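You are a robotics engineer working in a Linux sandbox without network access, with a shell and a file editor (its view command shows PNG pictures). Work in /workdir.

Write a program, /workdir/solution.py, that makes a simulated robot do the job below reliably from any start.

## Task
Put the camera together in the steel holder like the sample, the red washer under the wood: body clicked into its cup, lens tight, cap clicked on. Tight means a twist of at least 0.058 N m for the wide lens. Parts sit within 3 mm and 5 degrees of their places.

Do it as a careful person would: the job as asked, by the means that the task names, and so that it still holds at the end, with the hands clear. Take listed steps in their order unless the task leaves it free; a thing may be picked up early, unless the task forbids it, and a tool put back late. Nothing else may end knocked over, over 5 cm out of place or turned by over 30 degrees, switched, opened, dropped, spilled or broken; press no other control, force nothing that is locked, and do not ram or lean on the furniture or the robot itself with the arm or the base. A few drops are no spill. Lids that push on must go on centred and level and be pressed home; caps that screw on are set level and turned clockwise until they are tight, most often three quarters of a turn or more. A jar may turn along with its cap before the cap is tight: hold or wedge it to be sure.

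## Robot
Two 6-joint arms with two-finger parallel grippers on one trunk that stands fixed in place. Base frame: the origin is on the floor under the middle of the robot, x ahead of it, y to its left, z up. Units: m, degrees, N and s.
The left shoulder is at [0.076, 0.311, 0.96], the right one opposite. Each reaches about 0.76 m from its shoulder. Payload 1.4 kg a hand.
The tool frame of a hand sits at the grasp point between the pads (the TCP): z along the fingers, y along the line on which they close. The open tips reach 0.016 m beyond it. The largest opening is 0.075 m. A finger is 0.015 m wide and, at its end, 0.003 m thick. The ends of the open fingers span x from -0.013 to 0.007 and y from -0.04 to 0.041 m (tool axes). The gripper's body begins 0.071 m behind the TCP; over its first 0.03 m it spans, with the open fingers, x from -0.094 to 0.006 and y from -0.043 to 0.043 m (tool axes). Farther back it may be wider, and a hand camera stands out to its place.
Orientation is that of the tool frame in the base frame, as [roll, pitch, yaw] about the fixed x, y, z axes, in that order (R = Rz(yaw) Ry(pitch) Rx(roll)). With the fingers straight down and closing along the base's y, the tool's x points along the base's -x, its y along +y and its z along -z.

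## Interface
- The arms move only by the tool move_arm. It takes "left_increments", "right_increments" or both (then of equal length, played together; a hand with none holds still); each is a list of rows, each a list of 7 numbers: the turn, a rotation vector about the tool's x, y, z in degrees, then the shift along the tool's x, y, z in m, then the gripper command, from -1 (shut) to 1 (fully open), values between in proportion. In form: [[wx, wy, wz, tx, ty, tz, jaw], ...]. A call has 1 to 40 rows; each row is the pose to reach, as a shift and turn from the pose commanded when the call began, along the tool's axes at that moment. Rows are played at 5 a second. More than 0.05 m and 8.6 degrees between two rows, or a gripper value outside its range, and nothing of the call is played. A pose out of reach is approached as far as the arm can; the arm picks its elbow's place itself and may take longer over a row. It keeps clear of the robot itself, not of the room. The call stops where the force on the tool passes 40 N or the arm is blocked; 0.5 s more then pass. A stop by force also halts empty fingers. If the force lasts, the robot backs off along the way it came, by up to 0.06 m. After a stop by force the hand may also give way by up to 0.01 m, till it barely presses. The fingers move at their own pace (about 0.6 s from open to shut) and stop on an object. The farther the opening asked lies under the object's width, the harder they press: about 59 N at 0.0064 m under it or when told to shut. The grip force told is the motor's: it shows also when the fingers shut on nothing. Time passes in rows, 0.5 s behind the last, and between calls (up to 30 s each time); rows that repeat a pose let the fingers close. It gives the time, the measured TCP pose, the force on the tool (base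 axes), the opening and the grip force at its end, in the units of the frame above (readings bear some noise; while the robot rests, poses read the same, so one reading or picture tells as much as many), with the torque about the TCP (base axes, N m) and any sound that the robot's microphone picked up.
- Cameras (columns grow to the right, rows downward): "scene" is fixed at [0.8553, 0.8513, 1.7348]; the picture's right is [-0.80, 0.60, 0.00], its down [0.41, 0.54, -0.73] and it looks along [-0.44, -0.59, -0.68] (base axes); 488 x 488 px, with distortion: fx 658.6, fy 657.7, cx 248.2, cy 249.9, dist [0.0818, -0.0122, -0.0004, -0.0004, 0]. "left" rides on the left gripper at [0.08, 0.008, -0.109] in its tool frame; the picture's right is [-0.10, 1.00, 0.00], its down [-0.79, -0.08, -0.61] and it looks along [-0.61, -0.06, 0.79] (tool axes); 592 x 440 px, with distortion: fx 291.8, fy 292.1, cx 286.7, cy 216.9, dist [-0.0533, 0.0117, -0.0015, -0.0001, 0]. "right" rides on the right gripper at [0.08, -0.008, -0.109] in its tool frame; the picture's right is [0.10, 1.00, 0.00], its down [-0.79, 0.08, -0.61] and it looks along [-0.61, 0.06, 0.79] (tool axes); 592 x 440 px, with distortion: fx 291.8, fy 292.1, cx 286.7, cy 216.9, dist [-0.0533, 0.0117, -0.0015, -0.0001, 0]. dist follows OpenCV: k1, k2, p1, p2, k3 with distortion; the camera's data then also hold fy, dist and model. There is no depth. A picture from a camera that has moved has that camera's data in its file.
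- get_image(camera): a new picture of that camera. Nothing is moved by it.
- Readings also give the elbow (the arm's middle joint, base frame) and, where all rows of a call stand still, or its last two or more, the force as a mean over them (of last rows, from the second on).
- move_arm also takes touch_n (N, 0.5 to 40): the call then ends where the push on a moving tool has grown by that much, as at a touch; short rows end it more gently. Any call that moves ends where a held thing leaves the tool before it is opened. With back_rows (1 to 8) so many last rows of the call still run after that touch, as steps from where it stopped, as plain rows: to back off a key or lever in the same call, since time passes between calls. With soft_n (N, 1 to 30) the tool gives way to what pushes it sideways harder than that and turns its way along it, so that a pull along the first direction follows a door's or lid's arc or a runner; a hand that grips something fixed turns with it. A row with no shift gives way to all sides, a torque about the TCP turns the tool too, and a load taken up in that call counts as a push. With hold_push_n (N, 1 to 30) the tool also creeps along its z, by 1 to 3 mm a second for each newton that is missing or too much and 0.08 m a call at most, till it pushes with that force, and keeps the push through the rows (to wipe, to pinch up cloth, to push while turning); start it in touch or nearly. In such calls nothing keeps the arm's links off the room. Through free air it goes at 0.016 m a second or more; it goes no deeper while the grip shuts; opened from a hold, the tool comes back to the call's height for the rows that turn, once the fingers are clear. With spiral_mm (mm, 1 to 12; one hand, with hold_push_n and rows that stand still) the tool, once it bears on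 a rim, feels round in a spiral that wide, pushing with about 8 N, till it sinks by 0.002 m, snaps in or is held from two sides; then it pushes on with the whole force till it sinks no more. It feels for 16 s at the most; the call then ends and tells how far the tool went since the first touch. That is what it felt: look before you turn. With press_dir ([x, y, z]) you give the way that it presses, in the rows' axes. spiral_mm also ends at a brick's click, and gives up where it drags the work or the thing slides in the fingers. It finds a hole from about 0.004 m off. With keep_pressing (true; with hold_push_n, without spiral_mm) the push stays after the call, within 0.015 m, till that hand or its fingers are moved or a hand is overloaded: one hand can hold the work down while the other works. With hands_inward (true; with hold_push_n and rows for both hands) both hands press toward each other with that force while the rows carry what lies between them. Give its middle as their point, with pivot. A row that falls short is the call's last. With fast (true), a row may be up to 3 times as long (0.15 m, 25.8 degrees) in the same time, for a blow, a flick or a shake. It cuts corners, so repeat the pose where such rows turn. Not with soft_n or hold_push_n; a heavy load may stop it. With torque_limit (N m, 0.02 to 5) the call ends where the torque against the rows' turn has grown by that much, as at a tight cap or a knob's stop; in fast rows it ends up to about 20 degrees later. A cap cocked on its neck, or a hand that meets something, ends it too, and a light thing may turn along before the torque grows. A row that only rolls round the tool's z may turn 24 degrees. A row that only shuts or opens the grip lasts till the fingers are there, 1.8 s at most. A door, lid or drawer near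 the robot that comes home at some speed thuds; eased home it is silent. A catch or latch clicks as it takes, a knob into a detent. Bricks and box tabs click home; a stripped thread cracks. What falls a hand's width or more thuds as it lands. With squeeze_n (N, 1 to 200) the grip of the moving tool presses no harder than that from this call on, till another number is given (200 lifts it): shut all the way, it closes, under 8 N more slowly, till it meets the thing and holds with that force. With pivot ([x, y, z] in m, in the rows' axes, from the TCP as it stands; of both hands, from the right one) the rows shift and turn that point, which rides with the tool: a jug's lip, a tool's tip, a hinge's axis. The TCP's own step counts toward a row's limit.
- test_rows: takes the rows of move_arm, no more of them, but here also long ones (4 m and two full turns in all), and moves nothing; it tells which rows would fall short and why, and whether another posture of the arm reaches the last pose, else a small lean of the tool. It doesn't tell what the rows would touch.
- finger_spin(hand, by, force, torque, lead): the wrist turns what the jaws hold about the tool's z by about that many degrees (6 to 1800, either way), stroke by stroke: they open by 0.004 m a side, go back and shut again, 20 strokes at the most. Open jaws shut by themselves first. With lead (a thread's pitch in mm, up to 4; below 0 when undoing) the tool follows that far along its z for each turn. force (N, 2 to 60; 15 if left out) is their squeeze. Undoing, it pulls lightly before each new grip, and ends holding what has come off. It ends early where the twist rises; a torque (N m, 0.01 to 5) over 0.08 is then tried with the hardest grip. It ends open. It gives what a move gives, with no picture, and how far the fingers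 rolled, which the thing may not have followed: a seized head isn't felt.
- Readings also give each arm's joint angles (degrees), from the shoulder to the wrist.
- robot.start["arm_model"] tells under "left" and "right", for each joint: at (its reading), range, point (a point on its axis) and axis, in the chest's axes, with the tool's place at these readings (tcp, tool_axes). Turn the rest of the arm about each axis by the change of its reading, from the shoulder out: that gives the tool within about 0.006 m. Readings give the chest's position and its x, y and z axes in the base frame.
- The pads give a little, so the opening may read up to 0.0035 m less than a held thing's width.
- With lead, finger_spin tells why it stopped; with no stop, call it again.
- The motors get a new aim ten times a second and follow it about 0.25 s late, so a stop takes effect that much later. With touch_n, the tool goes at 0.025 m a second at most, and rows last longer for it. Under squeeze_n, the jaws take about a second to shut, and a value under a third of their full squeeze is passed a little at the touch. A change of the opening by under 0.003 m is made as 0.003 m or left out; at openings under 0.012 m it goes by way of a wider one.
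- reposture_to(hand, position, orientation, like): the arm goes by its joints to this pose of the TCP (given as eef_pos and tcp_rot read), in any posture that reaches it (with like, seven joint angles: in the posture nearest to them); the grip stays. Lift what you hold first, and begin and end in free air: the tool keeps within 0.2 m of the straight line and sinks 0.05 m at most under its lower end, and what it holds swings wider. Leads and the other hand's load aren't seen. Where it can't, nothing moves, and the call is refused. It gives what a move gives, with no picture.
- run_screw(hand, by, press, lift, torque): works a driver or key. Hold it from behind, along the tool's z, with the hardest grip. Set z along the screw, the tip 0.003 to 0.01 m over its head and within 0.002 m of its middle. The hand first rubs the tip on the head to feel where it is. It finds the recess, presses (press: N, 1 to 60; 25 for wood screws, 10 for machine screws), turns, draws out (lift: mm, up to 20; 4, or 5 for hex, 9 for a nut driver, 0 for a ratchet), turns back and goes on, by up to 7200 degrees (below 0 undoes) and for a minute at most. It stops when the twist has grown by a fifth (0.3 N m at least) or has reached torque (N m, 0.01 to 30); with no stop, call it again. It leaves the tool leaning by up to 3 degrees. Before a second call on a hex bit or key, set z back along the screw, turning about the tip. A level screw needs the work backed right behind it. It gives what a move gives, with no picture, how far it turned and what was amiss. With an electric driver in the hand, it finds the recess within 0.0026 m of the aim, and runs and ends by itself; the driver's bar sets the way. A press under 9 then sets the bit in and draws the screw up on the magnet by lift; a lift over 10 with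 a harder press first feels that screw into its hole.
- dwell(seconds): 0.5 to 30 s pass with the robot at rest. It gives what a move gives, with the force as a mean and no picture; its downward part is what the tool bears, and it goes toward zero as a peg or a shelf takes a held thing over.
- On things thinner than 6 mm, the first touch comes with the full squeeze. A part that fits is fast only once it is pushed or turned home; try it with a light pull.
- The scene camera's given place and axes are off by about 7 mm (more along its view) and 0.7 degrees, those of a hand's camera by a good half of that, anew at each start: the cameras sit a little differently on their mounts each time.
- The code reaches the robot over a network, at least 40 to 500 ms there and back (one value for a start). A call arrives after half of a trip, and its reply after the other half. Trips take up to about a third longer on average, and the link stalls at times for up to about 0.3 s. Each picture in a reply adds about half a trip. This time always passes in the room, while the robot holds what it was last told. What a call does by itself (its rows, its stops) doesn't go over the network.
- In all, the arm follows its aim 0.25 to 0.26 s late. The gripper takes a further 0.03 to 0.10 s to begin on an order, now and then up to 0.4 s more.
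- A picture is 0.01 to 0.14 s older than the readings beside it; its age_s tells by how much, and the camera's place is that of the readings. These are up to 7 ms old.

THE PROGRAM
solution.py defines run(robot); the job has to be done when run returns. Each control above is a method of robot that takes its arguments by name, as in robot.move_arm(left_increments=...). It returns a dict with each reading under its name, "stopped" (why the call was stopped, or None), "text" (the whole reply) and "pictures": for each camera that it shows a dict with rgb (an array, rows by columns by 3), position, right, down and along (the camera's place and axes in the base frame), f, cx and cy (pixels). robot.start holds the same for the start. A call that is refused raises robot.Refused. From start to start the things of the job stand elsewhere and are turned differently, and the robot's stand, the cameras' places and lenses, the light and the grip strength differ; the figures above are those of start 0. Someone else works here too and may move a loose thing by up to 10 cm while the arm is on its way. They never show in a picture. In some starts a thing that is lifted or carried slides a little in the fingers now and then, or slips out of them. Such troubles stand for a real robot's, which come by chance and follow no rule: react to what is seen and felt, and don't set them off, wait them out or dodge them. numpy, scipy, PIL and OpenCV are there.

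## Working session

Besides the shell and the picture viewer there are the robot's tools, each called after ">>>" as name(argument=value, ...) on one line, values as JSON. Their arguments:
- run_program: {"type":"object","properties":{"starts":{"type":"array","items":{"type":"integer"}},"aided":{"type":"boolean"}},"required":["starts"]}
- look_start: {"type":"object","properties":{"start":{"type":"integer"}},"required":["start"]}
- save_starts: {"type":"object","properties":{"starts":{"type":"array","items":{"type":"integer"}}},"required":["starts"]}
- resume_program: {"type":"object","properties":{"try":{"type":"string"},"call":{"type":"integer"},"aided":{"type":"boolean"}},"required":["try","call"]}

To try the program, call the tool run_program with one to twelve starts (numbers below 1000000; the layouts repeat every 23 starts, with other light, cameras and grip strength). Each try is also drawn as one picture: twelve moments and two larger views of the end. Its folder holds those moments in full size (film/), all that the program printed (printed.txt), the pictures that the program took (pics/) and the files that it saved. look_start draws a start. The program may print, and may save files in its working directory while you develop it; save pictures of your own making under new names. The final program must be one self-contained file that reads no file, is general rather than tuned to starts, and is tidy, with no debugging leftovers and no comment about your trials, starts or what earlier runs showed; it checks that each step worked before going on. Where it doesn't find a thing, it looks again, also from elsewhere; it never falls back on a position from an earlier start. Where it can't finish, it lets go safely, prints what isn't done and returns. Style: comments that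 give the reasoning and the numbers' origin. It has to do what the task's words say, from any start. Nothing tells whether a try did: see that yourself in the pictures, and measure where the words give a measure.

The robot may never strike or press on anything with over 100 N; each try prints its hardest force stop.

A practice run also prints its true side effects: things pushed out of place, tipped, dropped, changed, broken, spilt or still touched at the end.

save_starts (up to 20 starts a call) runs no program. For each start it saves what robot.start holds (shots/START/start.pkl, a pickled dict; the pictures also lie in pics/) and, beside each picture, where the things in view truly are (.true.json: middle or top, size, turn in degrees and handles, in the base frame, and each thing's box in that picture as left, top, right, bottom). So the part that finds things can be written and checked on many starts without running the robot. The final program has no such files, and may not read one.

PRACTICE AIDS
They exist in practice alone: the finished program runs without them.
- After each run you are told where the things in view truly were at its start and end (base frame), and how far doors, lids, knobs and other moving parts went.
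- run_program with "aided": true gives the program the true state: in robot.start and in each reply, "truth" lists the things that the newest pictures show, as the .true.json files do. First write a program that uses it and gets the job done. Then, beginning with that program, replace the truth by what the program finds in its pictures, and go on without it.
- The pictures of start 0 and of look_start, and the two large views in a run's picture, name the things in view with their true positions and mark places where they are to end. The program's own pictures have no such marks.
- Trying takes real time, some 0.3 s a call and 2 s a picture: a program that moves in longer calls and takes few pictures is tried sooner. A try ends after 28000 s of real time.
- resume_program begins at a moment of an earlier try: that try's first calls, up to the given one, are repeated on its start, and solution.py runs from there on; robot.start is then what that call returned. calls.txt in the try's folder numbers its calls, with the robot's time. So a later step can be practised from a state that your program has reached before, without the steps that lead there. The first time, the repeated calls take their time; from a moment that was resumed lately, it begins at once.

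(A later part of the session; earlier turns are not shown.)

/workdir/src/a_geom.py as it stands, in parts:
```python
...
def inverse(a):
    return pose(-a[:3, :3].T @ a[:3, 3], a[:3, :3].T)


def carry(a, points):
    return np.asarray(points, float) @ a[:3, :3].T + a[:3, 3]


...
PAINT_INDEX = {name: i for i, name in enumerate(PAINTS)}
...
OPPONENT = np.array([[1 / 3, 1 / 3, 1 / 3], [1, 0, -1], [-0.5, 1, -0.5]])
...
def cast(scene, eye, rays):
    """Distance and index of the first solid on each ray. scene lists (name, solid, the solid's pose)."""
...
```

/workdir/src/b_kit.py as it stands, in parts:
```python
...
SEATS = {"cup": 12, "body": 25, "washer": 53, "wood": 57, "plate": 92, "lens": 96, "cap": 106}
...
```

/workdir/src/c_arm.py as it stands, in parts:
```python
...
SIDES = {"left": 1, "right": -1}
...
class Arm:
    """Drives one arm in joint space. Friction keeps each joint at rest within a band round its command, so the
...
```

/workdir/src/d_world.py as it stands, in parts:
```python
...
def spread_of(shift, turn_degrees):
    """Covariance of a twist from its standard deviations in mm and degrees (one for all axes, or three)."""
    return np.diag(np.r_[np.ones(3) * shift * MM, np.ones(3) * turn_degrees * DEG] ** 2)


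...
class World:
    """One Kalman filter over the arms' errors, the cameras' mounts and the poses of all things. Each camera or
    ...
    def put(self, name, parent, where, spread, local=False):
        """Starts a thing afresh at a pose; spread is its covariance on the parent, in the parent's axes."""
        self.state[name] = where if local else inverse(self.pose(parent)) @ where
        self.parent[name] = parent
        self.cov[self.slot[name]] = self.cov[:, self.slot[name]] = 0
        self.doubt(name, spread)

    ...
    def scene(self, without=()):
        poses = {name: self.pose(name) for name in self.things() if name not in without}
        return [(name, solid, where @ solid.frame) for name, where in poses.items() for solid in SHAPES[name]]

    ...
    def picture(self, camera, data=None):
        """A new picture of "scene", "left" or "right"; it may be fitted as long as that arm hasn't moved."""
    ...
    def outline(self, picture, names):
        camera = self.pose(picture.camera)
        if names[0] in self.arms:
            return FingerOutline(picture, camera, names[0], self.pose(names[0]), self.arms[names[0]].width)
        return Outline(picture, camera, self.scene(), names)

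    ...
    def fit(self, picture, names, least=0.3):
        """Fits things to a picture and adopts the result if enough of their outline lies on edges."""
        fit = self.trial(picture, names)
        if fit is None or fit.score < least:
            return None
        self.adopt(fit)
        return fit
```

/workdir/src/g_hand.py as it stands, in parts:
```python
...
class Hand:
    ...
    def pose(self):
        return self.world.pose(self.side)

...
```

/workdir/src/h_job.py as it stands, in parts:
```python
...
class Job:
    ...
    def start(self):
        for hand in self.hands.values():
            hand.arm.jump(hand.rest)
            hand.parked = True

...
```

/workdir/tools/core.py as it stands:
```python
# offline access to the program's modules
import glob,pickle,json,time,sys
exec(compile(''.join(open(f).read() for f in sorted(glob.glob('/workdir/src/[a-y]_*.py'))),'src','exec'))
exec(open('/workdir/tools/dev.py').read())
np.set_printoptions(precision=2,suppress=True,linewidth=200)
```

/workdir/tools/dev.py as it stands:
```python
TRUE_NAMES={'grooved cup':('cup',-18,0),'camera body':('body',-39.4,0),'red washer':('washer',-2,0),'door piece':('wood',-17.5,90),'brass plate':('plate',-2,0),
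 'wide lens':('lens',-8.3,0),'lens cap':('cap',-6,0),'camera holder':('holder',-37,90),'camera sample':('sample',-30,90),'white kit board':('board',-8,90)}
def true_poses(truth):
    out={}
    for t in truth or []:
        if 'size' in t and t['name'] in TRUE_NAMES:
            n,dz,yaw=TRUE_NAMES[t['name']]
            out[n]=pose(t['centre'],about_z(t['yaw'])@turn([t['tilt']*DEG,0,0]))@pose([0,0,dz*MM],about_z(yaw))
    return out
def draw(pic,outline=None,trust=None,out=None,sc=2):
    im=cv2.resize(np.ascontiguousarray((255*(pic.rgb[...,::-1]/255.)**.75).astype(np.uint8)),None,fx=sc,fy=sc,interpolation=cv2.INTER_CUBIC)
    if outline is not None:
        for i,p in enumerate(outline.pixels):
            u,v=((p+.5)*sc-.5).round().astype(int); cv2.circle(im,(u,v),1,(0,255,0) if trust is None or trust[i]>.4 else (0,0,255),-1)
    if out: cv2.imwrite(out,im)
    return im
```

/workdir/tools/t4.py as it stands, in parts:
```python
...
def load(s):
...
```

>>> run_program(starts=[23,24,27,28,29,30,32,34,37,38,42,45], aided=true)

```text
start 23: the program ran to its end; ended at 32 s after 12 calls; force stops 0; side effects: none; picture: runs/015_start23/film.png
truly, at the start (base frame, m): grooved cup middle [0.42, 0.341, 0.766], turned -3.0 degrees; red washer middle [0.44, 0.215, 0.767], turned -90.0 degrees; door piece middle [0.41, -0.232, 0.775], turned -95.0 degrees; brass plate middle [0.535, 0.22, 0.767], turned -90.0 degrees; camera body middle [0.395, 0.113, 0.772], turned -109.0 degrees; wide lens middle [0.481, 0.032, 0.766], turned -109.0 degrees; lens cap middle [0.364, -0.115, 0.762], turned 76.0 degrees; white kit board middle [0.495, 0.01, 0.766], turned -90.0 degrees; camera sample middle [0.543, -0.18, 0.788], turned -90.0 degrees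; camera holder middle [0.555, 0.01, 0.795], turned -90.0 degrees
truly, at the end (base frame, m): grooved cup middle [0.42, 0.341, 0.766], turned -3.0 degrees; red washer middle [0.44, 0.215, 0.767], turned -90.0 degrees; door piece middle [0.41, -0.232, 0.775], turned -95.0 degrees; brass plate middle [0.535, 0.22, 0.767], turned -90.0 degrees; camera body middle [0.395, 0.113, 0.772], turned -109.0 degrees; wide lens middle [0.481, 0.032, 0.766], turned -109.0 degrees; lens cap middle [0.364, -0.115, 0.762], turned 76.0 degrees; white kit board middle [0.495, 0.01, 0.766], turned -90.0 degrees; camera holder middle [0.555, 0.01, 0.795], turned -90.0 degrees; camera sample middle [0.543, -0.18, 0.788], turned -90.0 degrees; usb cable middle [0.787, 0.083, 0.755]; twist tie middle [0.794, 0.088, 0.756]; camera antenna middle [0.788, 0.15, 0.817], turned to 1.3 degrees (shut 0.0, open 90.0); fisheye lens middle [0.801, 0.158, 0.835], turned -90.0 degrees; focus ring middle [0.801, 0.158, 0.824], turned to 60.0 degrees (shut 0.0, open 120.0); usb charger middle [0.83, 0.023, 0.782], turned -163.0 degrees
truly, parts that move: left mouse button turns from 0 (shut) to 2 (open) degrees: -0 at the start, -0 to -0 on the way, -0 at the end; right mouse button turns from 0 (shut) to 2 (open) degrees: -0 at the start, -0 to -0 on the way, -0 at the end; right arrow key slides from 0 (shut) to 2 (open) mm: -0 at the start, -0 to -0 on the way, -0 at the end; left arrow key slides from 0 (shut) to 2 (open) mm: -0 at the start, -0 to -0 on the way, -0 at the end; scroll wheel turns from 0 (shut) to 360 (open) degrees: -0 at the start, -0 to -0 on the way, -0 at the end; camera antenna turns from 0 (shut) to 90 (open) degrees: 1.3 at the start, 1.3 to 1.3 on the way, 1.3 at the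 end; focus ring turns from 0 (shut) to 120 (open) degrees: 60 at the start, 60 to 60 on the way, 60 at the end; power bank button slides from 0 (shut) to 2 (open) mm: -0 at the start, -0 to -0 on the way, -0 at the end
board True [503.7   9.6]
left 0.69; left 0.65; right 0.62; right 0.66;

start 24: the program ran to its end; ended at 34 s after 13 calls; force stops 0; side effects: none; picture: runs/015_start24/film.png
truly, at the start (base frame, m): grooved cup middle [0.431, 0.081, 0.776], turned 41.0 degrees; red washer middle [0.49, 0.165, 0.767], turned -90.0 degrees; door piece middle [0.43, -0.274, 0.775], turned -112.0 degrees; brass plate middle [0.585, 0.17, 0.767], turned -90.0 degrees; camera body middle [0.43, 0.141, 0.772], turned -60.0 degrees; wide lens middle [0.545, 0.085, 0.766], turned 13.0 degrees; lens cap middle [0.416, -0.021, 0.763], turned 6.0 degrees; white kit board middle [0.545, -0.04, 0.766], turned -90.0 degrees; camera sample middle [0.593, -0.23, 0.788], turned -90.0 degrees; camera holder middle [0.605, -0.04, 0.795], turned -90.0 degrees
truly, at the end (base frame, m): grooved cup middle [0.431, 0.081, 0.776], turned 41.0 degrees; red washer middle [0.49, 0.165, 0.767], turned -90.0 degrees; door piece middle [0.43, -0.274, 0.775], turned -112.0 degrees; brass plate middle [0.585, 0.17, 0.767], turned -90.0 degrees; camera body middle [0.43, 0.141, 0.772], turned -60.0 degrees; wide lens middle [0.545, 0.085, 0.766], turned 13.0 degrees; lens cap middle [0.416, -0.021, 0.763], turned 6.0 degrees; white kit board middle [0.545, -0.04, 0.766], turned -90.0 degrees; camera holder middle [0.605, -0.04, 0.795], turned -90.0 degrees; camera sample middle [0.593, -0.23, 0.788], turned -90.0 degrees; usb cable middle [0.837, 0.033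, 0.755]; camera antenna middle [0.838, 0.1, 0.817], turned to 1.3 degrees (shut 0.0, open 90.0); twist tie middle [0.844, 0.038, 0.756]; fisheye lens middle [0.851, 0.108, 0.835], turned -90.0 degrees; focus ring middle [0.851, 0.108, 0.824], turned to 60.0 degrees (shut 0.0, open 120.0); big usb plug middle [0.853, 0.067, 0.754], turned -19.0 degrees
truly, parts that move: left mouse button turns from 0 (shut) to 2 (open) degrees: -0 at the start, -0 to -0 on the way, -0 at the end; right mouse button turns from 0 (shut) to 2 (open) degrees: -0 at the start, -0 to -0 on the way, -0 at the end; down arrow key slides from 0 (shut) to 2 (open) mm: -0 at the start, -0 to -0 on the way, -0 at the end; right arrow key slides from 0 (shut) to 2 (open) mm: -0 at the start, -0 to -0 on the way, -0 at the end; scroll wheel turns from 0 (shut) to 360 (open) degrees: -0 at the start, -0 to -0 on the way, -0 at the end; camera antenna turns from 0 (shut) to 90 (open) degrees: 1.3 at the start, 1.3 to 1.3 on the way, 1.3 at the end; focus ring turns from 0 (shut) to 120 (open) degrees: 60 at the start, 60 to 60 on the way, 60 at the end; right alt key slides from 0 (shut) to 2 (open) mm: -0 at the start, -0 to -0 on the way, -0 at the end
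board True [550.5 -49. ]
left 0.71; left 0.62; right 0.63; right 0.61;

start 27: the program ran to its end; ended at 34 s after 13 calls; force stops 0; side effects: none; picture: runs/015_start27/film.png
truly, at the start (base frame, m): grooved cup middle [0.546, 0.191, 0.776], turned 11.0 degrees; red washer middle [0.54, 0.115, 0.767], turned -90.0 degrees; door piece middle [0.498, -0.329, 0.775], turned -133.0 degrees; brass plate middle [0.635, 0.12, 0.767], turned -90.0 degrees; camera body middle [0.594, 0.191, 0.772], turned -49.0 degrees; wide lens middle [0.482, -0.026, 0.766], turned -16.0 degrees; lens cap middle [0.485, 0.04, 0.764], turned 83.0 degrees; white kit board middle [0.595, -0.09, 0.766], turned -90.0 degrees; camera holder middle [0.655, -0.09, 0.795], turned -90.0 degrees; camera sample middle [0.643, -0.28, 0.788], turned -90.0 degrees
truly, at the end (base frame, m): grooved cup middle [0.546, 0.191, 0.776], turned 11.0 degrees; red washer middle [0.54, 0.115, 0.767], turned -90.0 degrees; door piece middle [0.498, -0.329, 0.775], turned -133.0 degrees; brass plate middle [0.635, 0.12, 0.767], turned -90.0 degrees; camera body middle [0.594, 0.191, 0.772], turned -49.0 degrees; wide lens middle [0.482, -0.026, 0.766], turned -16.0 degrees; lens cap middle [0.485, 0.04, 0.764], turned 83.0 degrees; white kit board middle [0.595, -0.09, 0.766], turned -90.0 degrees; camera holder middle [0.655, -0.09, 0.795], turned -90.0 degrees; camera sample middle [0.643, -0.28, 0.788], turned -90.0 degrees; usb cable middle [0.887, -0.017, 0.755]; camera antenna middle [0.888, 0.05, 0.817], turned to 1.3 degrees (shut 0.0, open 90.0); fisheye lens middle [0.901, 0.058, 0.835], turned -90.0 degrees; focus ring middle [0.901, 0.058, 0.824], turned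 to 60.0 degrees (shut 0.0, open 120.0); big usb plug middle [0.903, 0.017, 0.754], turned -19.0 degrees
truly, parts that move: left mouse button turns from 0 (shut) to 2 (open) degrees: -0 at the start, -0 to -0 on the way, -0 at the end; right mouse button turns from 0 (shut) to 2 (open) degrees: -0 at the start, -0 to -0 on the way, -0 at the end; camera antenna turns from 0 (shut) to 90 (open) degrees: 1.3 at the start, 1.3 to 1.3 on the way, 1.3 at the end; scroll wheel turns from 0 (shut) to 360 (open) degrees: -0 at the start, -0 to -0 on the way, -0 at the end; focus ring turns from 0 (shut) to 120 (open) degrees: 60 at the start, 60 to 60 on the way, 60 at the end; menu key slides from 0 (shut) to 2 (open) mm: -0 at the start, -0 to -0 on the way, -0 at the end; function key slides from 0 (shut) to 2 (open) mm: -0 at the start, -0 to -0 on the way, -0 at the end; left control key slides from 0 (shut) to 2 (open) mm: -0 at the start, -0 to -0 on the way, -0 at the end
board True [608.9 -97.3]
left 0.66; left 0.61; right 0.61; right 0.56;

start 28: the program ran to its end; ended at 37 s after 12 calls; force stops 0; side effects: none; picture: runs/015_start28/film.png
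truly, at the start (base frame, m): grooved cup middle [0.498, 0.087, 0.776], turned -115.0 degrees; red washer middle [0.54, 0.265, 0.767], turned -90.0 degrees; door piece middle [0.533, -0.09, 0.775], turned -90.0 degrees; brass plate middle [0.635, 0.27, 0.767], turned -90.0 degrees; camera body middle [0.468, 0.151, 0.769], turned -77.0 degrees; wide lens middle [0.501, 0.024, 0.766], turned 32.0 degrees; lens cap middle [0.471, -0.08, 0.764], turned -140.0 degrees; white kit board middle [0.595, 0.06, 0.766], turned -90.0 degrees; camera holder middle [0.655, 0.06, 0.795], turned -90.0 degrees
truly, at the end (base frame, m): grooved cup middle [0.498, 0.087, 0.776], turned -115.0 degrees; red washer middle [0.54, 0.265, 0.767], turned -90.0 degrees; door piece middle [0.533, -0.09, 0.775], turned -90.0 degrees; brass plate middle [0.635, 0.27, 0.767], turned -90.0 degrees; camera body middle [0.468, 0.151, 0.769], turned -77.0 degrees; wide lens middle [0.501, 0.024, 0.766], turned 32.0 degrees; lens cap middle [0.471, -0.08, 0.764], turned -140.0 degrees; white kit board middle [0.595, 0.06, 0.766], turned -90.0 degrees; camera holder middle [0.655, 0.06, 0.795], turned -90.0 degrees; camera sample middle [0.643, -0.13, 0.788], turned -90.0 degrees; usb cable middle [0.887, 0.133, 0.755]; twist tie middle [0.894, 0.138, 0.756]; camera antenna middle [0.888, 0.2, 0.817], turned to 1.3 degrees (shut 0.0, open 90.0); usb charger middle [0.93, 0.073, 0.782], turned -163.0 degrees; fisheye lens middle [0.901, 0.208, 0.835], turned -90.0 degrees; focus ring middle [0.901, 0.208, 0.824], turned to 60.0 degrees (shut 0.0, open 120.0)
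truly, parts that move: camera antenna turns from 0 (shut) to 90 (open) degrees: 1.3 at the start, 1.3 to 1.3 on the way, 1.3 at the end; left mouse button turns from 0 (shut) to 2 (open) degrees: -0 at the start, -0 to -0 on the way, -0 at the end; scroll wheel turns from 0 (shut) to 360 (open) degrees: -0 at the start, -0 to -0 on the way, -0 at the end; right mouse button turns from 0 (shut) to 2 (open) degrees: -0 at the start, -0 to -0 on the way, -0 at the end; focus ring turns from 0 (shut) to 120 (open) degrees: 60 at the start, 60 to 60 on the way, 60 at the end; power bank button slides from 0 (shut) to 2 (open) mm: -0 at the start, -0 to -0 on the way, -0 at the end
board True [601.5  64.5]
left 0.63; left 0.64; right 0.57; right 0.6;

start 29: the program ran to its end; ended at 32 s after 12 calls; force stops 0; side effects: none; picture: runs/015_start29/film.png
truly, at the start (base frame, m): grooved cup middle [0.443, -0.005, 0.765], turned 99.0 degrees; red washer middle [0.54, 0.265, 0.767], turned -90.0 degrees; door piece middle [0.497, -0.148, 0.775], turned 77.0 degrees; brass plate middle [0.635, 0.27, 0.767], turned -90.0 degrees; camera body middle [0.537, 0.017, 0.772], turned 156.0 degrees; wide lens middle [0.528, 0.342, 0.766], turned 125.0 degrees; lens cap middle [0.472, 0.179, 0.764], turned 49.0 degrees; white kit board middle [0.595, 0.06, 0.766], turned -90.0 degrees; camera sample middle [0.643, -0.13, 0.788], turned -90.0 degrees
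truly, at the end (base frame, m): grooved cup middle [0.443, -0.005, 0.765], turned 99.0 degrees; red washer middle [0.54, 0.265, 0.767], turned -90.0 degrees; door piece middle [0.497, -0.148, 0.775], turned 77.0 degrees; brass plate middle [0.635, 0.27, 0.767], turned -90.0 degrees; camera body middle [0.537, 0.017, 0.772], turned 156.0 degrees; wide lens middle [0.528, 0.342, 0.766], turned 125.0 degrees; lens cap middle [0.472, 0.179, 0.764], turned 49.0 degrees; white kit board middle [0.595, 0.06, 0.766], turned -90.0 degrees; camera holder middle [0.655, 0.06, 0.795], turned -90.0 degrees; camera sample middle [0.643, -0.13, 0.788], turned -90.0 degrees; usb cable middle [0.887, 0.133, 0.755]; camera antenna middle [0.888, 0.2, 0.817], turned to 1.3 degrees (shut 0.0, open 90.0); fisheye lens middle [0.901, 0.208, 0.835], turned -90.0 degrees; focus ring middle [0.901, 0.208, 0.824], turned to 60.0 degrees (shut 0.0, open 120.0); big usb plug middle [0.903, 0.167, 0.754], turned -19.0 degrees; door camera middle [0.901, 0.208, 0.792], turned -152.0 degrees
truly, parts that move: left mouse button turns from 0 (shut) to 2 (open) degrees: -0 at the start, -0 to -0 on the way, -0 at the end; right mouse button turns from 0 (shut) to 2 (open) degrees: -0 at the start, -0 to -0 on the way, -0 at the end; right arrow key slides from 0 (shut) to 2 (open) mm: -0 at the start, -0 to -0 on the way, -0 at the end; left arrow key slides from 0 (shut) to 2 (open) mm: -0 at the start, -0 to -0 on the way, -0 at the end; right control key slides from 0 (shut) to 2 (open) mm: -0 at the start, -0 to -0 on the way, -0 at the end; scroll wheel turns from 0 (shut) to 360 (open) degrees: -0 at the start, -0 to -0 on the way, -0 at the end; camera antenna turns from 0 (shut) to 90 (open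) degrees: 1.3 at the start, 1.3 to 1.3 on the way, 1.3 at the end; focus ring turns from 0 (shut) to 120 (open) degrees: 60 at the start, 60 to 60 on the way, 60 at the end
board True [594.3  71.7]
left 0.67; left 0.66; right 0.62; right 0.63;

start 30: the program ran to its end; ended at 39 s after 13 calls; force stops 0; side effects: none; picture: runs/015_start30/film.png
truly, at the start (base frame, m): grooved cup middle [0.413, 0.171, 0.776], turned -163.0 degrees; red washer middle [0.44, 0.115, 0.767], turned -90.0 degrees; door piece middle [0.36, 0.066, 0.774], turned -82.0 degrees; brass plate middle [0.535, 0.12, 0.767], turned -90.0 degrees; camera body middle [0.494, 0.048, 0.772], turned -70.0 degrees; wide lens middle [0.426, -0.335, 0.766], turned 141.0 degrees; lens cap middle [0.363, -0.028, 0.762], turned 11.0 degrees; camera sample middle [0.543, -0.28, 0.788], turned -90.0 degrees; white kit board middle [0.495, -0.09, 0.766], turned -90.0 degrees; camera holder middle [0.555, -0.09, 0.795], turned -90.0 degrees
truly, at the end (base frame, m): grooved cup middle [0.413, 0.171, 0.776], turned -163.0 degrees; red washer middle [0.44, 0.115, 0.767], turned -90.0 degrees; door piece middle [0.36, 0.066, 0.774], turned -82.0 degrees; brass plate middle [0.535, 0.12, 0.767], turned -90.0 degrees; camera body middle [0.494, 0.048, 0.772], turned -70.0 degrees; wide lens middle [0.426, -0.335, 0.766], turned 141.0 degrees; lens cap middle [0.363, -0.028, 0.762], turned 11.0 degrees; white kit board middle [0.495, -0.09, 0.766], turned -90.0 degrees; camera holder middle [0.555, -0.09, 0.795], turned -90.0 degrees; camera sample middle [0.543, -0.28, 0.788], turned -90.0 degrees; usb cable middle [0.787, -0.017, 0.755]; camera antenna middle [0.788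, 0.05, 0.817], turned to 1.3 degrees (shut 0.0, open 90.0); twist tie middle [0.794, -0.012, 0.756]; fisheye lens middle [0.801, 0.058, 0.835], turned -90.0 degrees; focus ring middle [0.801, 0.058, 0.824], turned to 60.0 degrees (shut 0.0, open 120.0); big usb plug middle [0.803, 0.017, 0.754], turned -19.0 degrees
truly, parts that move: camera antenna turns from 0 (shut) to 90 (open) degrees: 1.3 at the start, 1.3 to 1.3 on the way, 1.3 at the end; left mouse button turns from 0 (shut) to 2 (open) degrees: -0 at the start, -0 to -0 on the way, -0 at the end; right mouse button turns from 0 (shut) to 2 (open) degrees: -0 at the start, -0 to -0 on the way, -0 at the end; focus ring turns from 0 (shut) to 120 (open) degrees: 60 at the start, 60 to 60 on the way, 60 at the end; right alt key slides from 0 (shut) to 2 (open) mm: -0 at the start, -0 to -0 on the way, -0 at the end; right control key slides from 0 (shut) to 2 (open) mm: -0 at the start, -0 to -0 on the way, -0 at the end; left arrow key slides from 0 (shut) to 2 (open) mm: -0 at the start, -0 to -0 on the way, -0 at the end; right arrow key slides from 0 (shut) to 2 (open) mm: -0 at the start, -0 to -0 on the way, -0 at the end
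board True [517.9 -91.2]
left 0.68; left 0.68; right 0.62; right 0.55;

start 32: the program ran to its end; ended at 37 s after 12 calls; force stops 0; side effects: none; picture: runs/015_start32/film.png
truly, at the start (base frame, m): grooved cup middle [0.693, 0.3, 0.776], turned 75.0 degrees; red washer middle [0.54, 0.315, 0.767], turned -90.0 degrees; door piece middle [0.495, -0.08, 0.775], turned -139.0 degrees; brass plate middle [0.635, 0.32, 0.767], turned -90.0 degrees; camera body middle [0.487, 0.159, 0.772], turned 128.0 degrees; wide lens middle [0.46, 0.37, 0.763], turned 11.0 degrees; lens cap middle [0.497, 0.083, 0.764], turned 7.0 degrees
truly, at the end (base frame, m): grooved cup middle [0.693, 0.3, 0.776], turned 75.0 degrees; red washer middle [0.54, 0.315, 0.767], turned -90.0 degrees; door piece middle [0.495, -0.08, 0.775], turned -139.0 degrees; brass plate middle [0.635, 0.32, 0.767], turned -90.0 degrees; camera body middle [0.487, 0.159, 0.772], turned 128.0 degrees; wide lens middle [0.46, 0.37, 0.763], turned 11.0 degrees; lens cap middle [0.497, 0.083, 0.764], turned 7.0 degrees; white kit board middle [0.595, 0.11, 0.766], turned -90.0 degrees; camera holder middle [0.655, 0.11, 0.795], turned -90.0 degrees; camera sample middle [0.643, -0.08, 0.788], turned -90.0 degrees; usb cable middle [0.887, 0.183, 0.755]; twist tie middle [0.894, 0.188, 0.756]; camera antenna middle [0.888, 0.25, 0.817], turned to 1.3 degrees (shut 0.0, open 90.0); usb charger middle [0.93, 0.123, 0.782], turned -163.0 degrees; big usb plug middle [0.903, 0.217, 0.754], turned -19.0 degrees; fisheye lens middle [0.901, 0.258, 0.835], turned -90.0 degrees
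truly, parts that move: left mouse button turns from 0 (shut) to 2 (open) degrees: -0 at the start, -0 to -0 on the way, -0 at the end; right mouse button turns from 0 (shut) to 2 (open) degrees: -0 at the start, -0 to -0 on the way, -0 at the end; camera antenna turns from 0 (shut) to 90 (open) degrees: 1.3 at the start, 1.3 to 1.3 on the way, 1.3 at the end; scroll wheel turns from 0 (shut) to 360 (open) degrees: -0 at the start, -0 to -0 on the way, -0 at the end; focus ring turns from 0 (shut) to 120 (open) degrees: 60 at the start, 60 to 60 on the way, 60 at the end; power bank button slides from 0 (shut) to 2 (open) mm: -0 at the start, -0 to -0 on the way, -0 at the end
board True [602.1 119.5]
left 0.62; left 0.59; right 0.6; right 0.62;

start 34: the program ran to its end; ended at 32 s after 12 calls; force stops 0; side effects: none; picture: runs/015_start34/film.png
truly, at the start (base frame, m): grooved cup middle [0.464, 0.348, 0.776], turned 12.0 degrees; red washer middle [0.39, 0.265, 0.767], turned -90.0 degrees; door piece middle [0.372, -0.15, 0.775], turned -104.0 degrees; brass plate middle [0.485, 0.27, 0.767], turned -90.0 degrees; camera body middle [0.532, 0.188, 0.772], turned 25.0 degrees; wide lens middle [0.387, -0.019, 0.766], turned -105.0 degrees; lens cap middle [0.331, 0.115, 0.764], turned -151.0 degrees; white kit board middle [0.445, 0.06, 0.766], turned -90.0 degrees; camera sample middle [0.493, -0.13, 0.788], turned -90.0 degrees; camera holder middle [0.505, 0.06, 0.795], turned -90.0 degrees; left mouse button middle [0.587, 0.469, 0.763], turned to -0.0 degrees (shut 0.0, open 2.0); computer mouse middle [0.612, 0.45, 0.762], turned 120.0 degrees; right mouse button middle [0.607, 0.482, 0.763], turned to -0.0 degrees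 (shut 0.0, open 2.0)
truly, at the end (base frame, m): grooved cup middle [0.464, 0.348, 0.776], turned 12.0 degrees; red washer middle [0.39, 0.265, 0.767], turned -90.0 degrees; door piece middle [0.372, -0.15, 0.775], turned -104.0 degrees; brass plate middle [0.485, 0.27, 0.767], turned -90.0 degrees; camera body middle [0.532, 0.188, 0.772], turned 25.0 degrees; wide lens middle [0.387, -0.019, 0.766], turned -105.0 degrees; lens cap middle [0.331, 0.115, 0.764], turned -151.0 degrees; white kit board middle [0.445, 0.06, 0.766], turned -90.0 degrees; camera holder middle [0.505, 0.06, 0.795], turned -90.0 degrees; camera sample middle [0.493, -0.13, 0.788], turned -90.0 degrees; left mouse button middle [0.587, 0.469, 0.763], turned to -0.0 degrees (shut 0.0, open 2.0); usb cable middle [0.737, 0.133, 0.755]; camera antenna middle [0.738, 0.2, 0.817], turned to 1.3 degrees (shut 0.0, open 90.0); fisheye lens middle [0.751, 0.208, 0.835], turned -90.0 degrees; focus ring middle [0.751, 0.208, 0.824], turned to 60.0 degrees (shut 0.0, open 120.0); usb charger middle [0.78, 0.073, 0.782], turned -163.0 degrees
truly, parts that move: left mouse button turns from 0 (shut) to 2 (open) degrees: -0 at the start, -0 to -0 on the way, -0 at the end; right mouse button turns from 0 (shut) to 2 (open) degrees: -0 at the start, -0 to -0 on the way, -0 at the end; camera antenna turns from 0 (shut) to 90 (open) degrees: 1.3 at the start, 1.3 to 1.3 on the way, 1.3 at the end; scroll wheel turns from 0 (shut) to 360 (open) degrees: -0 at the start, -0 to -0 on the way, -0 at the end; focus ring turns from 0 (shut) to 120 (open) degrees: 60 at the start, 60 to 60 on the way, 60 at the end; power bank button slides from 0 (shut) to 2 (open) mm: -0 at the start, -0 to -0 on the way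, -0 at the end
board True [446.   56.1]
left 0.59; left 0.66; right 0.64; right 0.67;

start 37: the program ran to its end; ended at 31 s after 12 calls; force stops 0; side effects: none; picture: runs/015_start37/film.png
truly, at the start (base frame, m): grooved cup middle [0.421, 0.101, 0.776], turned 9.0 degrees; red washer middle [0.49, 0.265, 0.767], turned -90.0 degrees; door piece middle [0.447, -0.165, 0.775], turned -138.0 degrees; brass plate middle [0.585, 0.27, 0.767], turned -90.0 degrees; camera body middle [0.589, 0.348, 0.772], turned 155.0 degrees; wide lens middle [0.527, 0.179, 0.766], turned 150.0 degrees; lens cap middle [0.412, 0.199, 0.761], turned -69.0 degrees; white kit board middle [0.545, 0.06, 0.766], turned -90.0 degrees; camera sample middle [0.593, -0.13, 0.788], turned -90.0 degrees; camera holder middle [0.605, 0.06, 0.795], turned -90.0 degrees
truly, at the end (base frame, m): grooved cup middle [0.421, 0.101, 0.776], turned 9.0 degrees; red washer middle [0.49, 0.265, 0.767], turned -90.0 degrees; door piece middle [0.447, -0.165, 0.775], turned -138.0 degrees; brass plate middle [0.585, 0.27, 0.767], turned -90.0 degrees; camera body middle [0.589, 0.348, 0.772], turned 155.0 degrees; wide lens middle [0.527, 0.179, 0.766], turned 150.0 degrees; lens cap middle [0.412, 0.199, 0.761], turned -69.0 degrees; white kit board middle [0.545, 0.06, 0.766], turned -90.0 degrees; camera holder middle [0.605, 0.06, 0.795], turned -90.0 degrees; camera sample middle [0.593, -0.13, 0.788], turned -90.0 degrees; usb cable middle [0.837, 0.133, 0.755]; camera antenna middle [0.838, 0.2, 0.817], turned to 1.3 degrees (shut 0.0, open 90.0); fisheye lens middle [0.851, 0.208, 0.835], turned -90.0 degrees; focus ring middle [0.851, 0.208, 0.824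], turned to 60.0 degrees (shut 0.0, open 120.0); big usb plug middle [0.853, 0.167, 0.754], turned -19.0 degrees; door camera middle [0.851, 0.208, 0.792], turned -152.0 degrees
truly, parts that move: left mouse button turns from 0 (shut) to 2 (open) degrees: -0 at the start, -0 to -0 on the way, -0 at the end; right mouse button turns from 0 (shut) to 2 (open) degrees: -0 at the start, -0 to -0 on the way, -0 at the end; camera antenna turns from 0 (shut) to 90 (open) degrees: 1.3 at the start, 1.3 to 1.3 on the way, 1.3 at the end; scroll wheel turns from 0 (shut) to 360 (open) degrees: -0 at the start, -0 to -0 on the way, -0 at the end; focus ring turns from 0 (shut) to 120 (open) degrees: 60 at the start, 60 to 60 on the way, 60 at the end; power bank button slides from 0 (shut) to 2 (open) mm: -0 at the start, -0 to -0 on the way, -0 at the end
board True [549.3  57.4]
left 0.63; left 0.63; right 0.62; right 0.65;

start 38: the program ran to its end; ended at 35 s after 12 calls; force stops 0; side effects: none; picture: runs/015_start38/film.png
truly, at the start (base frame, m): grooved cup middle [0.516, 0.183, 0.776], turned 155.0 degrees; red washer middle [0.39, 0.265, 0.767], turned -90.0 degrees; door piece middle [0.338, -0.16, 0.775], turned -133.0 degrees; brass plate middle [0.485, 0.27, 0.767], turned -90.0 degrees; camera body middle [0.444, 0.19, 0.772], turned 178.0 degrees; wide lens middle [0.342, 0.169, 0.766], turned -4.0 degrees; lens cap middle [0.346, 0.016, 0.764], turned -164.0 degrees; camera sample middle [0.493, -0.13, 0.788], turned -90.0 degrees; white kit board middle [0.445, 0.06, 0.766], turned -90.0 degrees; camera holder middle [0.505, 0.06, 0.795], turned -90.0 degrees; left mouse button middle [0.587, 0.469, 0.763], turned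 to -0.0 degrees (shut 0.0, open 2.0); scroll wheel middle [0.594, 0.481, 0.764], turned to -0.0 degrees (shut 0.0, open 360.0); right mouse button middle [0.607, 0.482, 0.763], turned to -0.0 degrees (shut 0.0, open 2.0)
truly, at the end (base frame, m): grooved cup middle [0.516, 0.183, 0.776], turned 155.0 degrees; red washer middle [0.39, 0.265, 0.767], turned -90.0 degrees; door piece middle [0.338, -0.16, 0.775], turned -133.0 degrees; brass plate middle [0.485, 0.27, 0.767], turned -90.0 degrees; camera body middle [0.444, 0.19, 0.772], turned 178.0 degrees; wide lens middle [0.342, 0.169, 0.766], turned -4.0 degrees; lens cap middle [0.346, 0.016, 0.764], turned -164.0 degrees; white kit board middle [0.445, 0.06, 0.766], turned -90.0 degrees; camera holder middle [0.505, 0.06, 0.795], turned -90.0 degrees; camera sample middle [0.493, -0.13, 0.788], turned -90.0 degrees; left mouse button middle [0.587, 0.469, 0.763], turned to -0.0 degrees (shut 0.0, open 2.0); scroll wheel middle [0.594, 0.481, 0.764], turned to -0.0 degrees (shut 0.0, open 360.0); usb cable middle [0.737, 0.133, 0.755]; twist tie middle [0.744, 0.138, 0.756]; camera antenna middle [0.738, 0.2, 0.817], turned to 1.3 degrees (shut 0.0, open 90.0); right mouse button middle [0.607, 0.482, 0.763], turned to -0.0 degrees (shut 0.0, open 2.0)
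truly, parts that move: left mouse button turns from 0 (shut) to 2 (open) degrees: -0 at the start, -0 to -0 on the way, -0 at the end; scroll wheel turns from 0 (shut) to 360 (open) degrees: -0 at the start, -0 to -0 on the way, -0 at the end; right mouse button turns from 0 (shut) to 2 (open) degrees: -0 at the start, -0 to -0 on the way, -0 at the end; camera antenna turns from 0 (shut) to 90 (open) degrees: 1.3 at the start, 1.3 to 1.3 on the way, 1.3 at the end; focus ring turns from 0 (shut) to 120 (open) degrees: 60 at the start, 60 to 60 on the way, 60 at the end; power bank button slides from 0 (shut) to 2 (open) mm: -0 at the start, -0 to -0 on the way, -0 at the end
board True [449.9  53.6]
left 0.67; left 0.64; right 0.66; right 0.72;

start 42: the program ran to its end; ended at 32 s after 12 calls; force stops 0; side effects: none; picture: runs/015_start42/film.png
truly, at the start (base frame, m): grooved cup middle [0.447, 0.148, 0.776], turned -70.0 degrees; red washer middle [0.49, 0.265, 0.767], turned -90.0 degrees; door piece middle [0.483, -0.09, 0.775], turned -90.0 degrees; brass plate middle [0.585, 0.27, 0.767], turned -90.0 degrees; camera body middle [0.494, -0.004, 0.772], turned -85.0 degrees; wide lens middle [0.409, 0.246, 0.763], turned 55.0 degrees; lens cap middle [0.465, -0.187, 0.764], turned -124.0 degrees; camera sample middle [0.593, -0.13, 0.788], turned -90.0 degrees; white kit board middle [0.545, 0.06, 0.766], turned -90.0 degrees; camera holder middle [0.605, 0.06, 0.795], turned -90.0 degrees
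truly, at the end (base frame, m): grooved cup middle [0.447, 0.148, 0.776], turned -70.0 degrees; red washer middle [0.49, 0.265, 0.767], turned -90.0 degrees; door piece middle [0.483, -0.09, 0.775], turned -90.0 degrees; brass plate middle [0.585, 0.27, 0.767], turned -90.0 degrees; camera body middle [0.494, -0.004, 0.772], turned -85.0 degrees; wide lens middle [0.409, 0.246, 0.763], turned 55.0 degrees; lens cap middle [0.465, -0.187, 0.764], turned -124.0 degrees; white kit board middle [0.545, 0.06, 0.766], turned -90.0 degrees; camera holder middle [0.605, 0.06, 0.795], turned -90.0 degrees; camera sample middle [0.593, -0.13, 0.788], turned -90.0 degrees; usb cable middle [0.837, 0.133, 0.755]; camera antenna middle [0.838, 0.2, 0.817], turned to 1.3 degrees (shut 0.0, open 90.0); fisheye lens middle [0.851, 0.208, 0.835], turned -90.0 degrees; focus ring middle [0.851, 0.208, 0.824], turned to 60.0 degrees (shut 0.0, open 120.0); big usb plug middle [0.853, 0.167, 0.754], turned -19.0 degrees; door camera middle [0.851, 0.208, 0.792], turned -152.0 degrees
truly, parts that move: left mouse button turns from 0 (shut) to 2 (open) degrees: -0 at the start, -0 to -0 on the way, -0 at the end; right mouse button turns from 0 (shut) to 2 (open) degrees: -0 at the start, -0 to -0 on the way, -0 at the end; right arrow key slides from 0 (shut) to 2 (open) mm: -0 at the start, -0 to -0 on the way, -0 at the end; scroll wheel turns from 0 (shut) to 360 (open) degrees: -0 at the start, -0 to -0 on the way, -0 at the end; camera antenna turns from 0 (shut) to 90 (open) degrees: 1.3 at the start, 1.3 to 1.3 on the way, 1.3 at the end; focus ring turns from 0 (shut) to 120 (open) degrees: 60 at the start, 60 to 60 on the way, 60 at the end; power bank button slides from 0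 (shut) to 2 (open) mm: -0 at the start, -0 to -0 on the way, -0 at the end
board True [550.4  56.5]
left 0.68; left 0.65; right 0.62; right 0.66;

start 45: the program ran to its end; ended at 33 s after 12 calls; force stops 0; side effects: none; picture: runs/015_start45/film.png
truly, at the start (base frame, m): grooved cup middle [0.491, 0.387, 0.765], turned -174.0 degrees; red washer middle [0.49, 0.265, 0.767], turned -90.0 degrees; door piece middle [0.436, -0.163, 0.775], turned 112.0 degrees; brass plate middle [0.585, 0.27, 0.767], turned -90.0 degrees; camera body middle [0.63, 0.183, 0.772], turned 152.0 degrees; wide lens middle [0.446, 0.148, 0.766], turned -140.0 degrees; lens cap middle [0.444, -0.018, 0.764], turned 123.0 degrees
truly, at the end (base frame, m): grooved cup middle [0.491, 0.387, 0.765], turned -174.0 degrees; red washer middle [0.49, 0.265, 0.767], turned -90.0 degrees; door piece middle [0.436, -0.163, 0.775], turned 112.0 degrees; brass plate middle [0.585, 0.27, 0.767], turned -90.0 degrees; camera body middle [0.63, 0.183, 0.772], turned 152.0 degrees; wide lens middle [0.446, 0.148, 0.766], turned -140.0 degrees; lens cap middle [0.444, -0.018, 0.764], turned 123.0 degrees; white kit board middle [0.545, 0.06, 0.766], turned -90.0 degrees; camera holder middle [0.605, 0.06, 0.795], turned -90.0 degrees; camera sample middle [0.593, -0.13, 0.788], turned -90.0 degrees; usb cable middle [0.837, 0.133, 0.755]; twist tie middle [0.844, 0.138, 0.756]; camera antenna middle [0.838, 0.2, 0.817], turned to 1.3 degrees (shut 0.0, open 90.0); usb charger middle [0.88, 0.073, 0.782], turned -163.0 degrees; fisheye lens middle [0.851, 0.208, 0.835], turned -90.0 degrees; big usb plug middle [0.853, 0.167, 0.754], turned -19.0 degrees
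truly, parts that move: left mouse button turns from 0 (shut) to 2 (open) degrees: -0 at the start, -0 to -0 on the way, -0 at the end; scroll wheel turns from 0 (shut) to 360 (open) degrees: -0 at the start, -0 to -0 on the way, -0 at the end; right mouse button turns from 0 (shut) to 2 (open) degrees: -0 at the start, -0 to -0 on the way, -0 at the end; camera antenna turns from 0 (shut) to 90 (open) degrees: 1.3 at the start, 1.3 to 1.3 on the way, 1.3 at the end; focus ring turns from 0 (shut) to 120 (open) degrees: 60 at the start, 60 to 60 on the way, 60 at the end; power bank button slides from 0 (shut) to 2 (open) mm: -0 at the start, -0 to -0 on the way, -0 at the end
board True [544.6  50.8]
left 0.69; left 0.65; right 0.65; right 0.65;
```

```bash
cd /workdir
cat > tools/surv.py <<'E'
exec(open('/workdir/tools/core.py').read())
class R: pass
STARTS=[23,24,27,28,29,30,32,34,37,38,42,45]
def shots(s):
    out=[]
    S=pickle.load(open(f'/workdir/runs/015_start{s}/shots.pkl','rb'))
    for d,side,pic,T in S:
        r=R(); r.start=pickle.load(open(f'/workdir/shots/0/start.pkl','rb'))
        arms={a:Arm(r,a) for a in SIDES}; w=World(r,arms)
        for a in arms: arms[a].__dict__.update(d['arms'][a]); w.known_joints[a]=arms[a].joints
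        w.state,w.cov,w.parent=d['state'],d['cov'],d['parent']
        T=S[-1][3]; L={n:inverse(T['board'])@T[n] for n in SEATS}
        out.append((w,w.picture(side,pic),L))
    return out
E
cat > /tmp/p.py <<'E'
exec(open('tools/surv.py').read())
D={}; ims=[]
for s in STARTS:
    for i,(w,p,L) in enumerate(shots(s)):
        for n in L: w.put(n,'board',L[n],spread_of(.7,.5),True)
        w.fit(p,list(L))
        cam=w.pose(p.camera); sc=w.scene()
        u,v=np.meshgrid(np.arange(0,592,2),np.arange(0,440,2)); px=np.c_[u.ravel(),v.ravel()]
        rays=p.rays(px)@cam[:3,:3].T; d,idx=cast(sc,cam[:3,3],rays)
        lab=np.array([PAINT_INDEX[x[1].paint] for x in sc]+[PAINT_INDEX['table']])[idx].reshape(u.shape).astype(np.uint8)
        hit=cam[:3,3]+rays*((.75-cam[2,3])/rays[:,2:]); hb=carry(inverse(w.pose('board')),hit)
        ok=(p.hidden[::2,::2]==0)&(cv2.erode(lab,np.ones((3,3)))==cv2.dilate(lab,np.ones((3,3))))&((idx>=0)|((hb[:,0]>-.145)&(hb[:,0]<.16)&(np.abs(hb[:,1])<.35))).reshape(u.shape)
        rgb=cv2.GaussianBlur(p.rgb.astype(np.float32),(0,0),.8)[::2,::2]; white=np.median(rgb[ok&(lab==PAINT_INDEX['white'])],0)
        f=np.log((rgb+8)/(white+8))@OPPONENT.T
        for k,j in PAINT_INDEX.items(): D.setdefault(k,[]).append(f[ok&(lab==j)])
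        if s in (29,32,45): ims.append(draw(p,w.outline(p,list(L)) if i==3 else None,sc=1)[::-1,::-1][120:])
for k,v in D.items():
    v=np.vstack(v); print('%-6s'%k,len(v),*[np.percentile(v[:,c],[2,16,50,84,98]) for c in range(3)])
pickle.dump(D,open('/tmp/col.pkl','wb'))
cv2.imwrite('view/m.png',np.vstack([np.hstack([ims[r],ims[r+4],ims[r+8]]) for r in range(4)]))
E
python3 /tmp/p.py
```

```text
dark   36109 [-2.03 -1.7  -1.38 -1.09 -0.63] [-0.11 -0.06 -0.01  0.06  0.16] [-0.08 -0.05 -0.03 -0.01  0.03]
black  3373 [-3.01 -2.86 -2.6  -2.12 -1.33] [-0.14 -0.05  0.02  0.1   0.21] [-0.23 -0.06 -0.01  0.03  0.09]
steel  60511 [-1.42 -0.78 -0.36 -0.01  0.21] [-0.2  -0.13 -0.07 -0.03  0.02] [-0.06 -0.04 -0.03 -0.01  0.  ]
white  655998 [-0.59 -0.18  0.    0.09  0.35] [-0.1  -0.02  0.    0.02  0.08] [-0.02 -0.01  0.    0.01  0.01]
table  152057 [-1.06 -0.78 -0.54 -0.3   0.24] [0.26 0.55 0.66 0.69 0.71] [0.   0.02 0.04 0.05 0.07]
wood   69674 [-1.81 -1.33 -1.01 -0.84 -0.74] [0.47 0.68 0.79 0.87 0.93] [-0.08 -0.05 -0.04 -0.02  0.01]
pale   61866 [-1.47 -1.09 -0.61 -0.18  0.16] [0.04 0.08 0.56 0.65 0.71] [-0.02  0.01  0.03  0.06  0.08]
blue   12301 [-1.43 -0.96 -0.84 -0.68 -0.49] [-1.33 -1.26 -1.18 -0.97 -0.7 ] [-0.13 -0.1  -0.08 -0.06 -0.05]
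red    2268 [-1.69 -1.35 -1.21 -1.1  -0.99] [1.1  1.27 1.46 1.57 1.65] [-0.68 -0.65 -0.61 -0.56 -0.5 ]
brass  6380 [-0.73 -0.54 -0.35  0.01  0.2 ] [0.52 0.95 1.21 1.31 1.37] [0.2  0.29 0.34 0.36 0.38]
```

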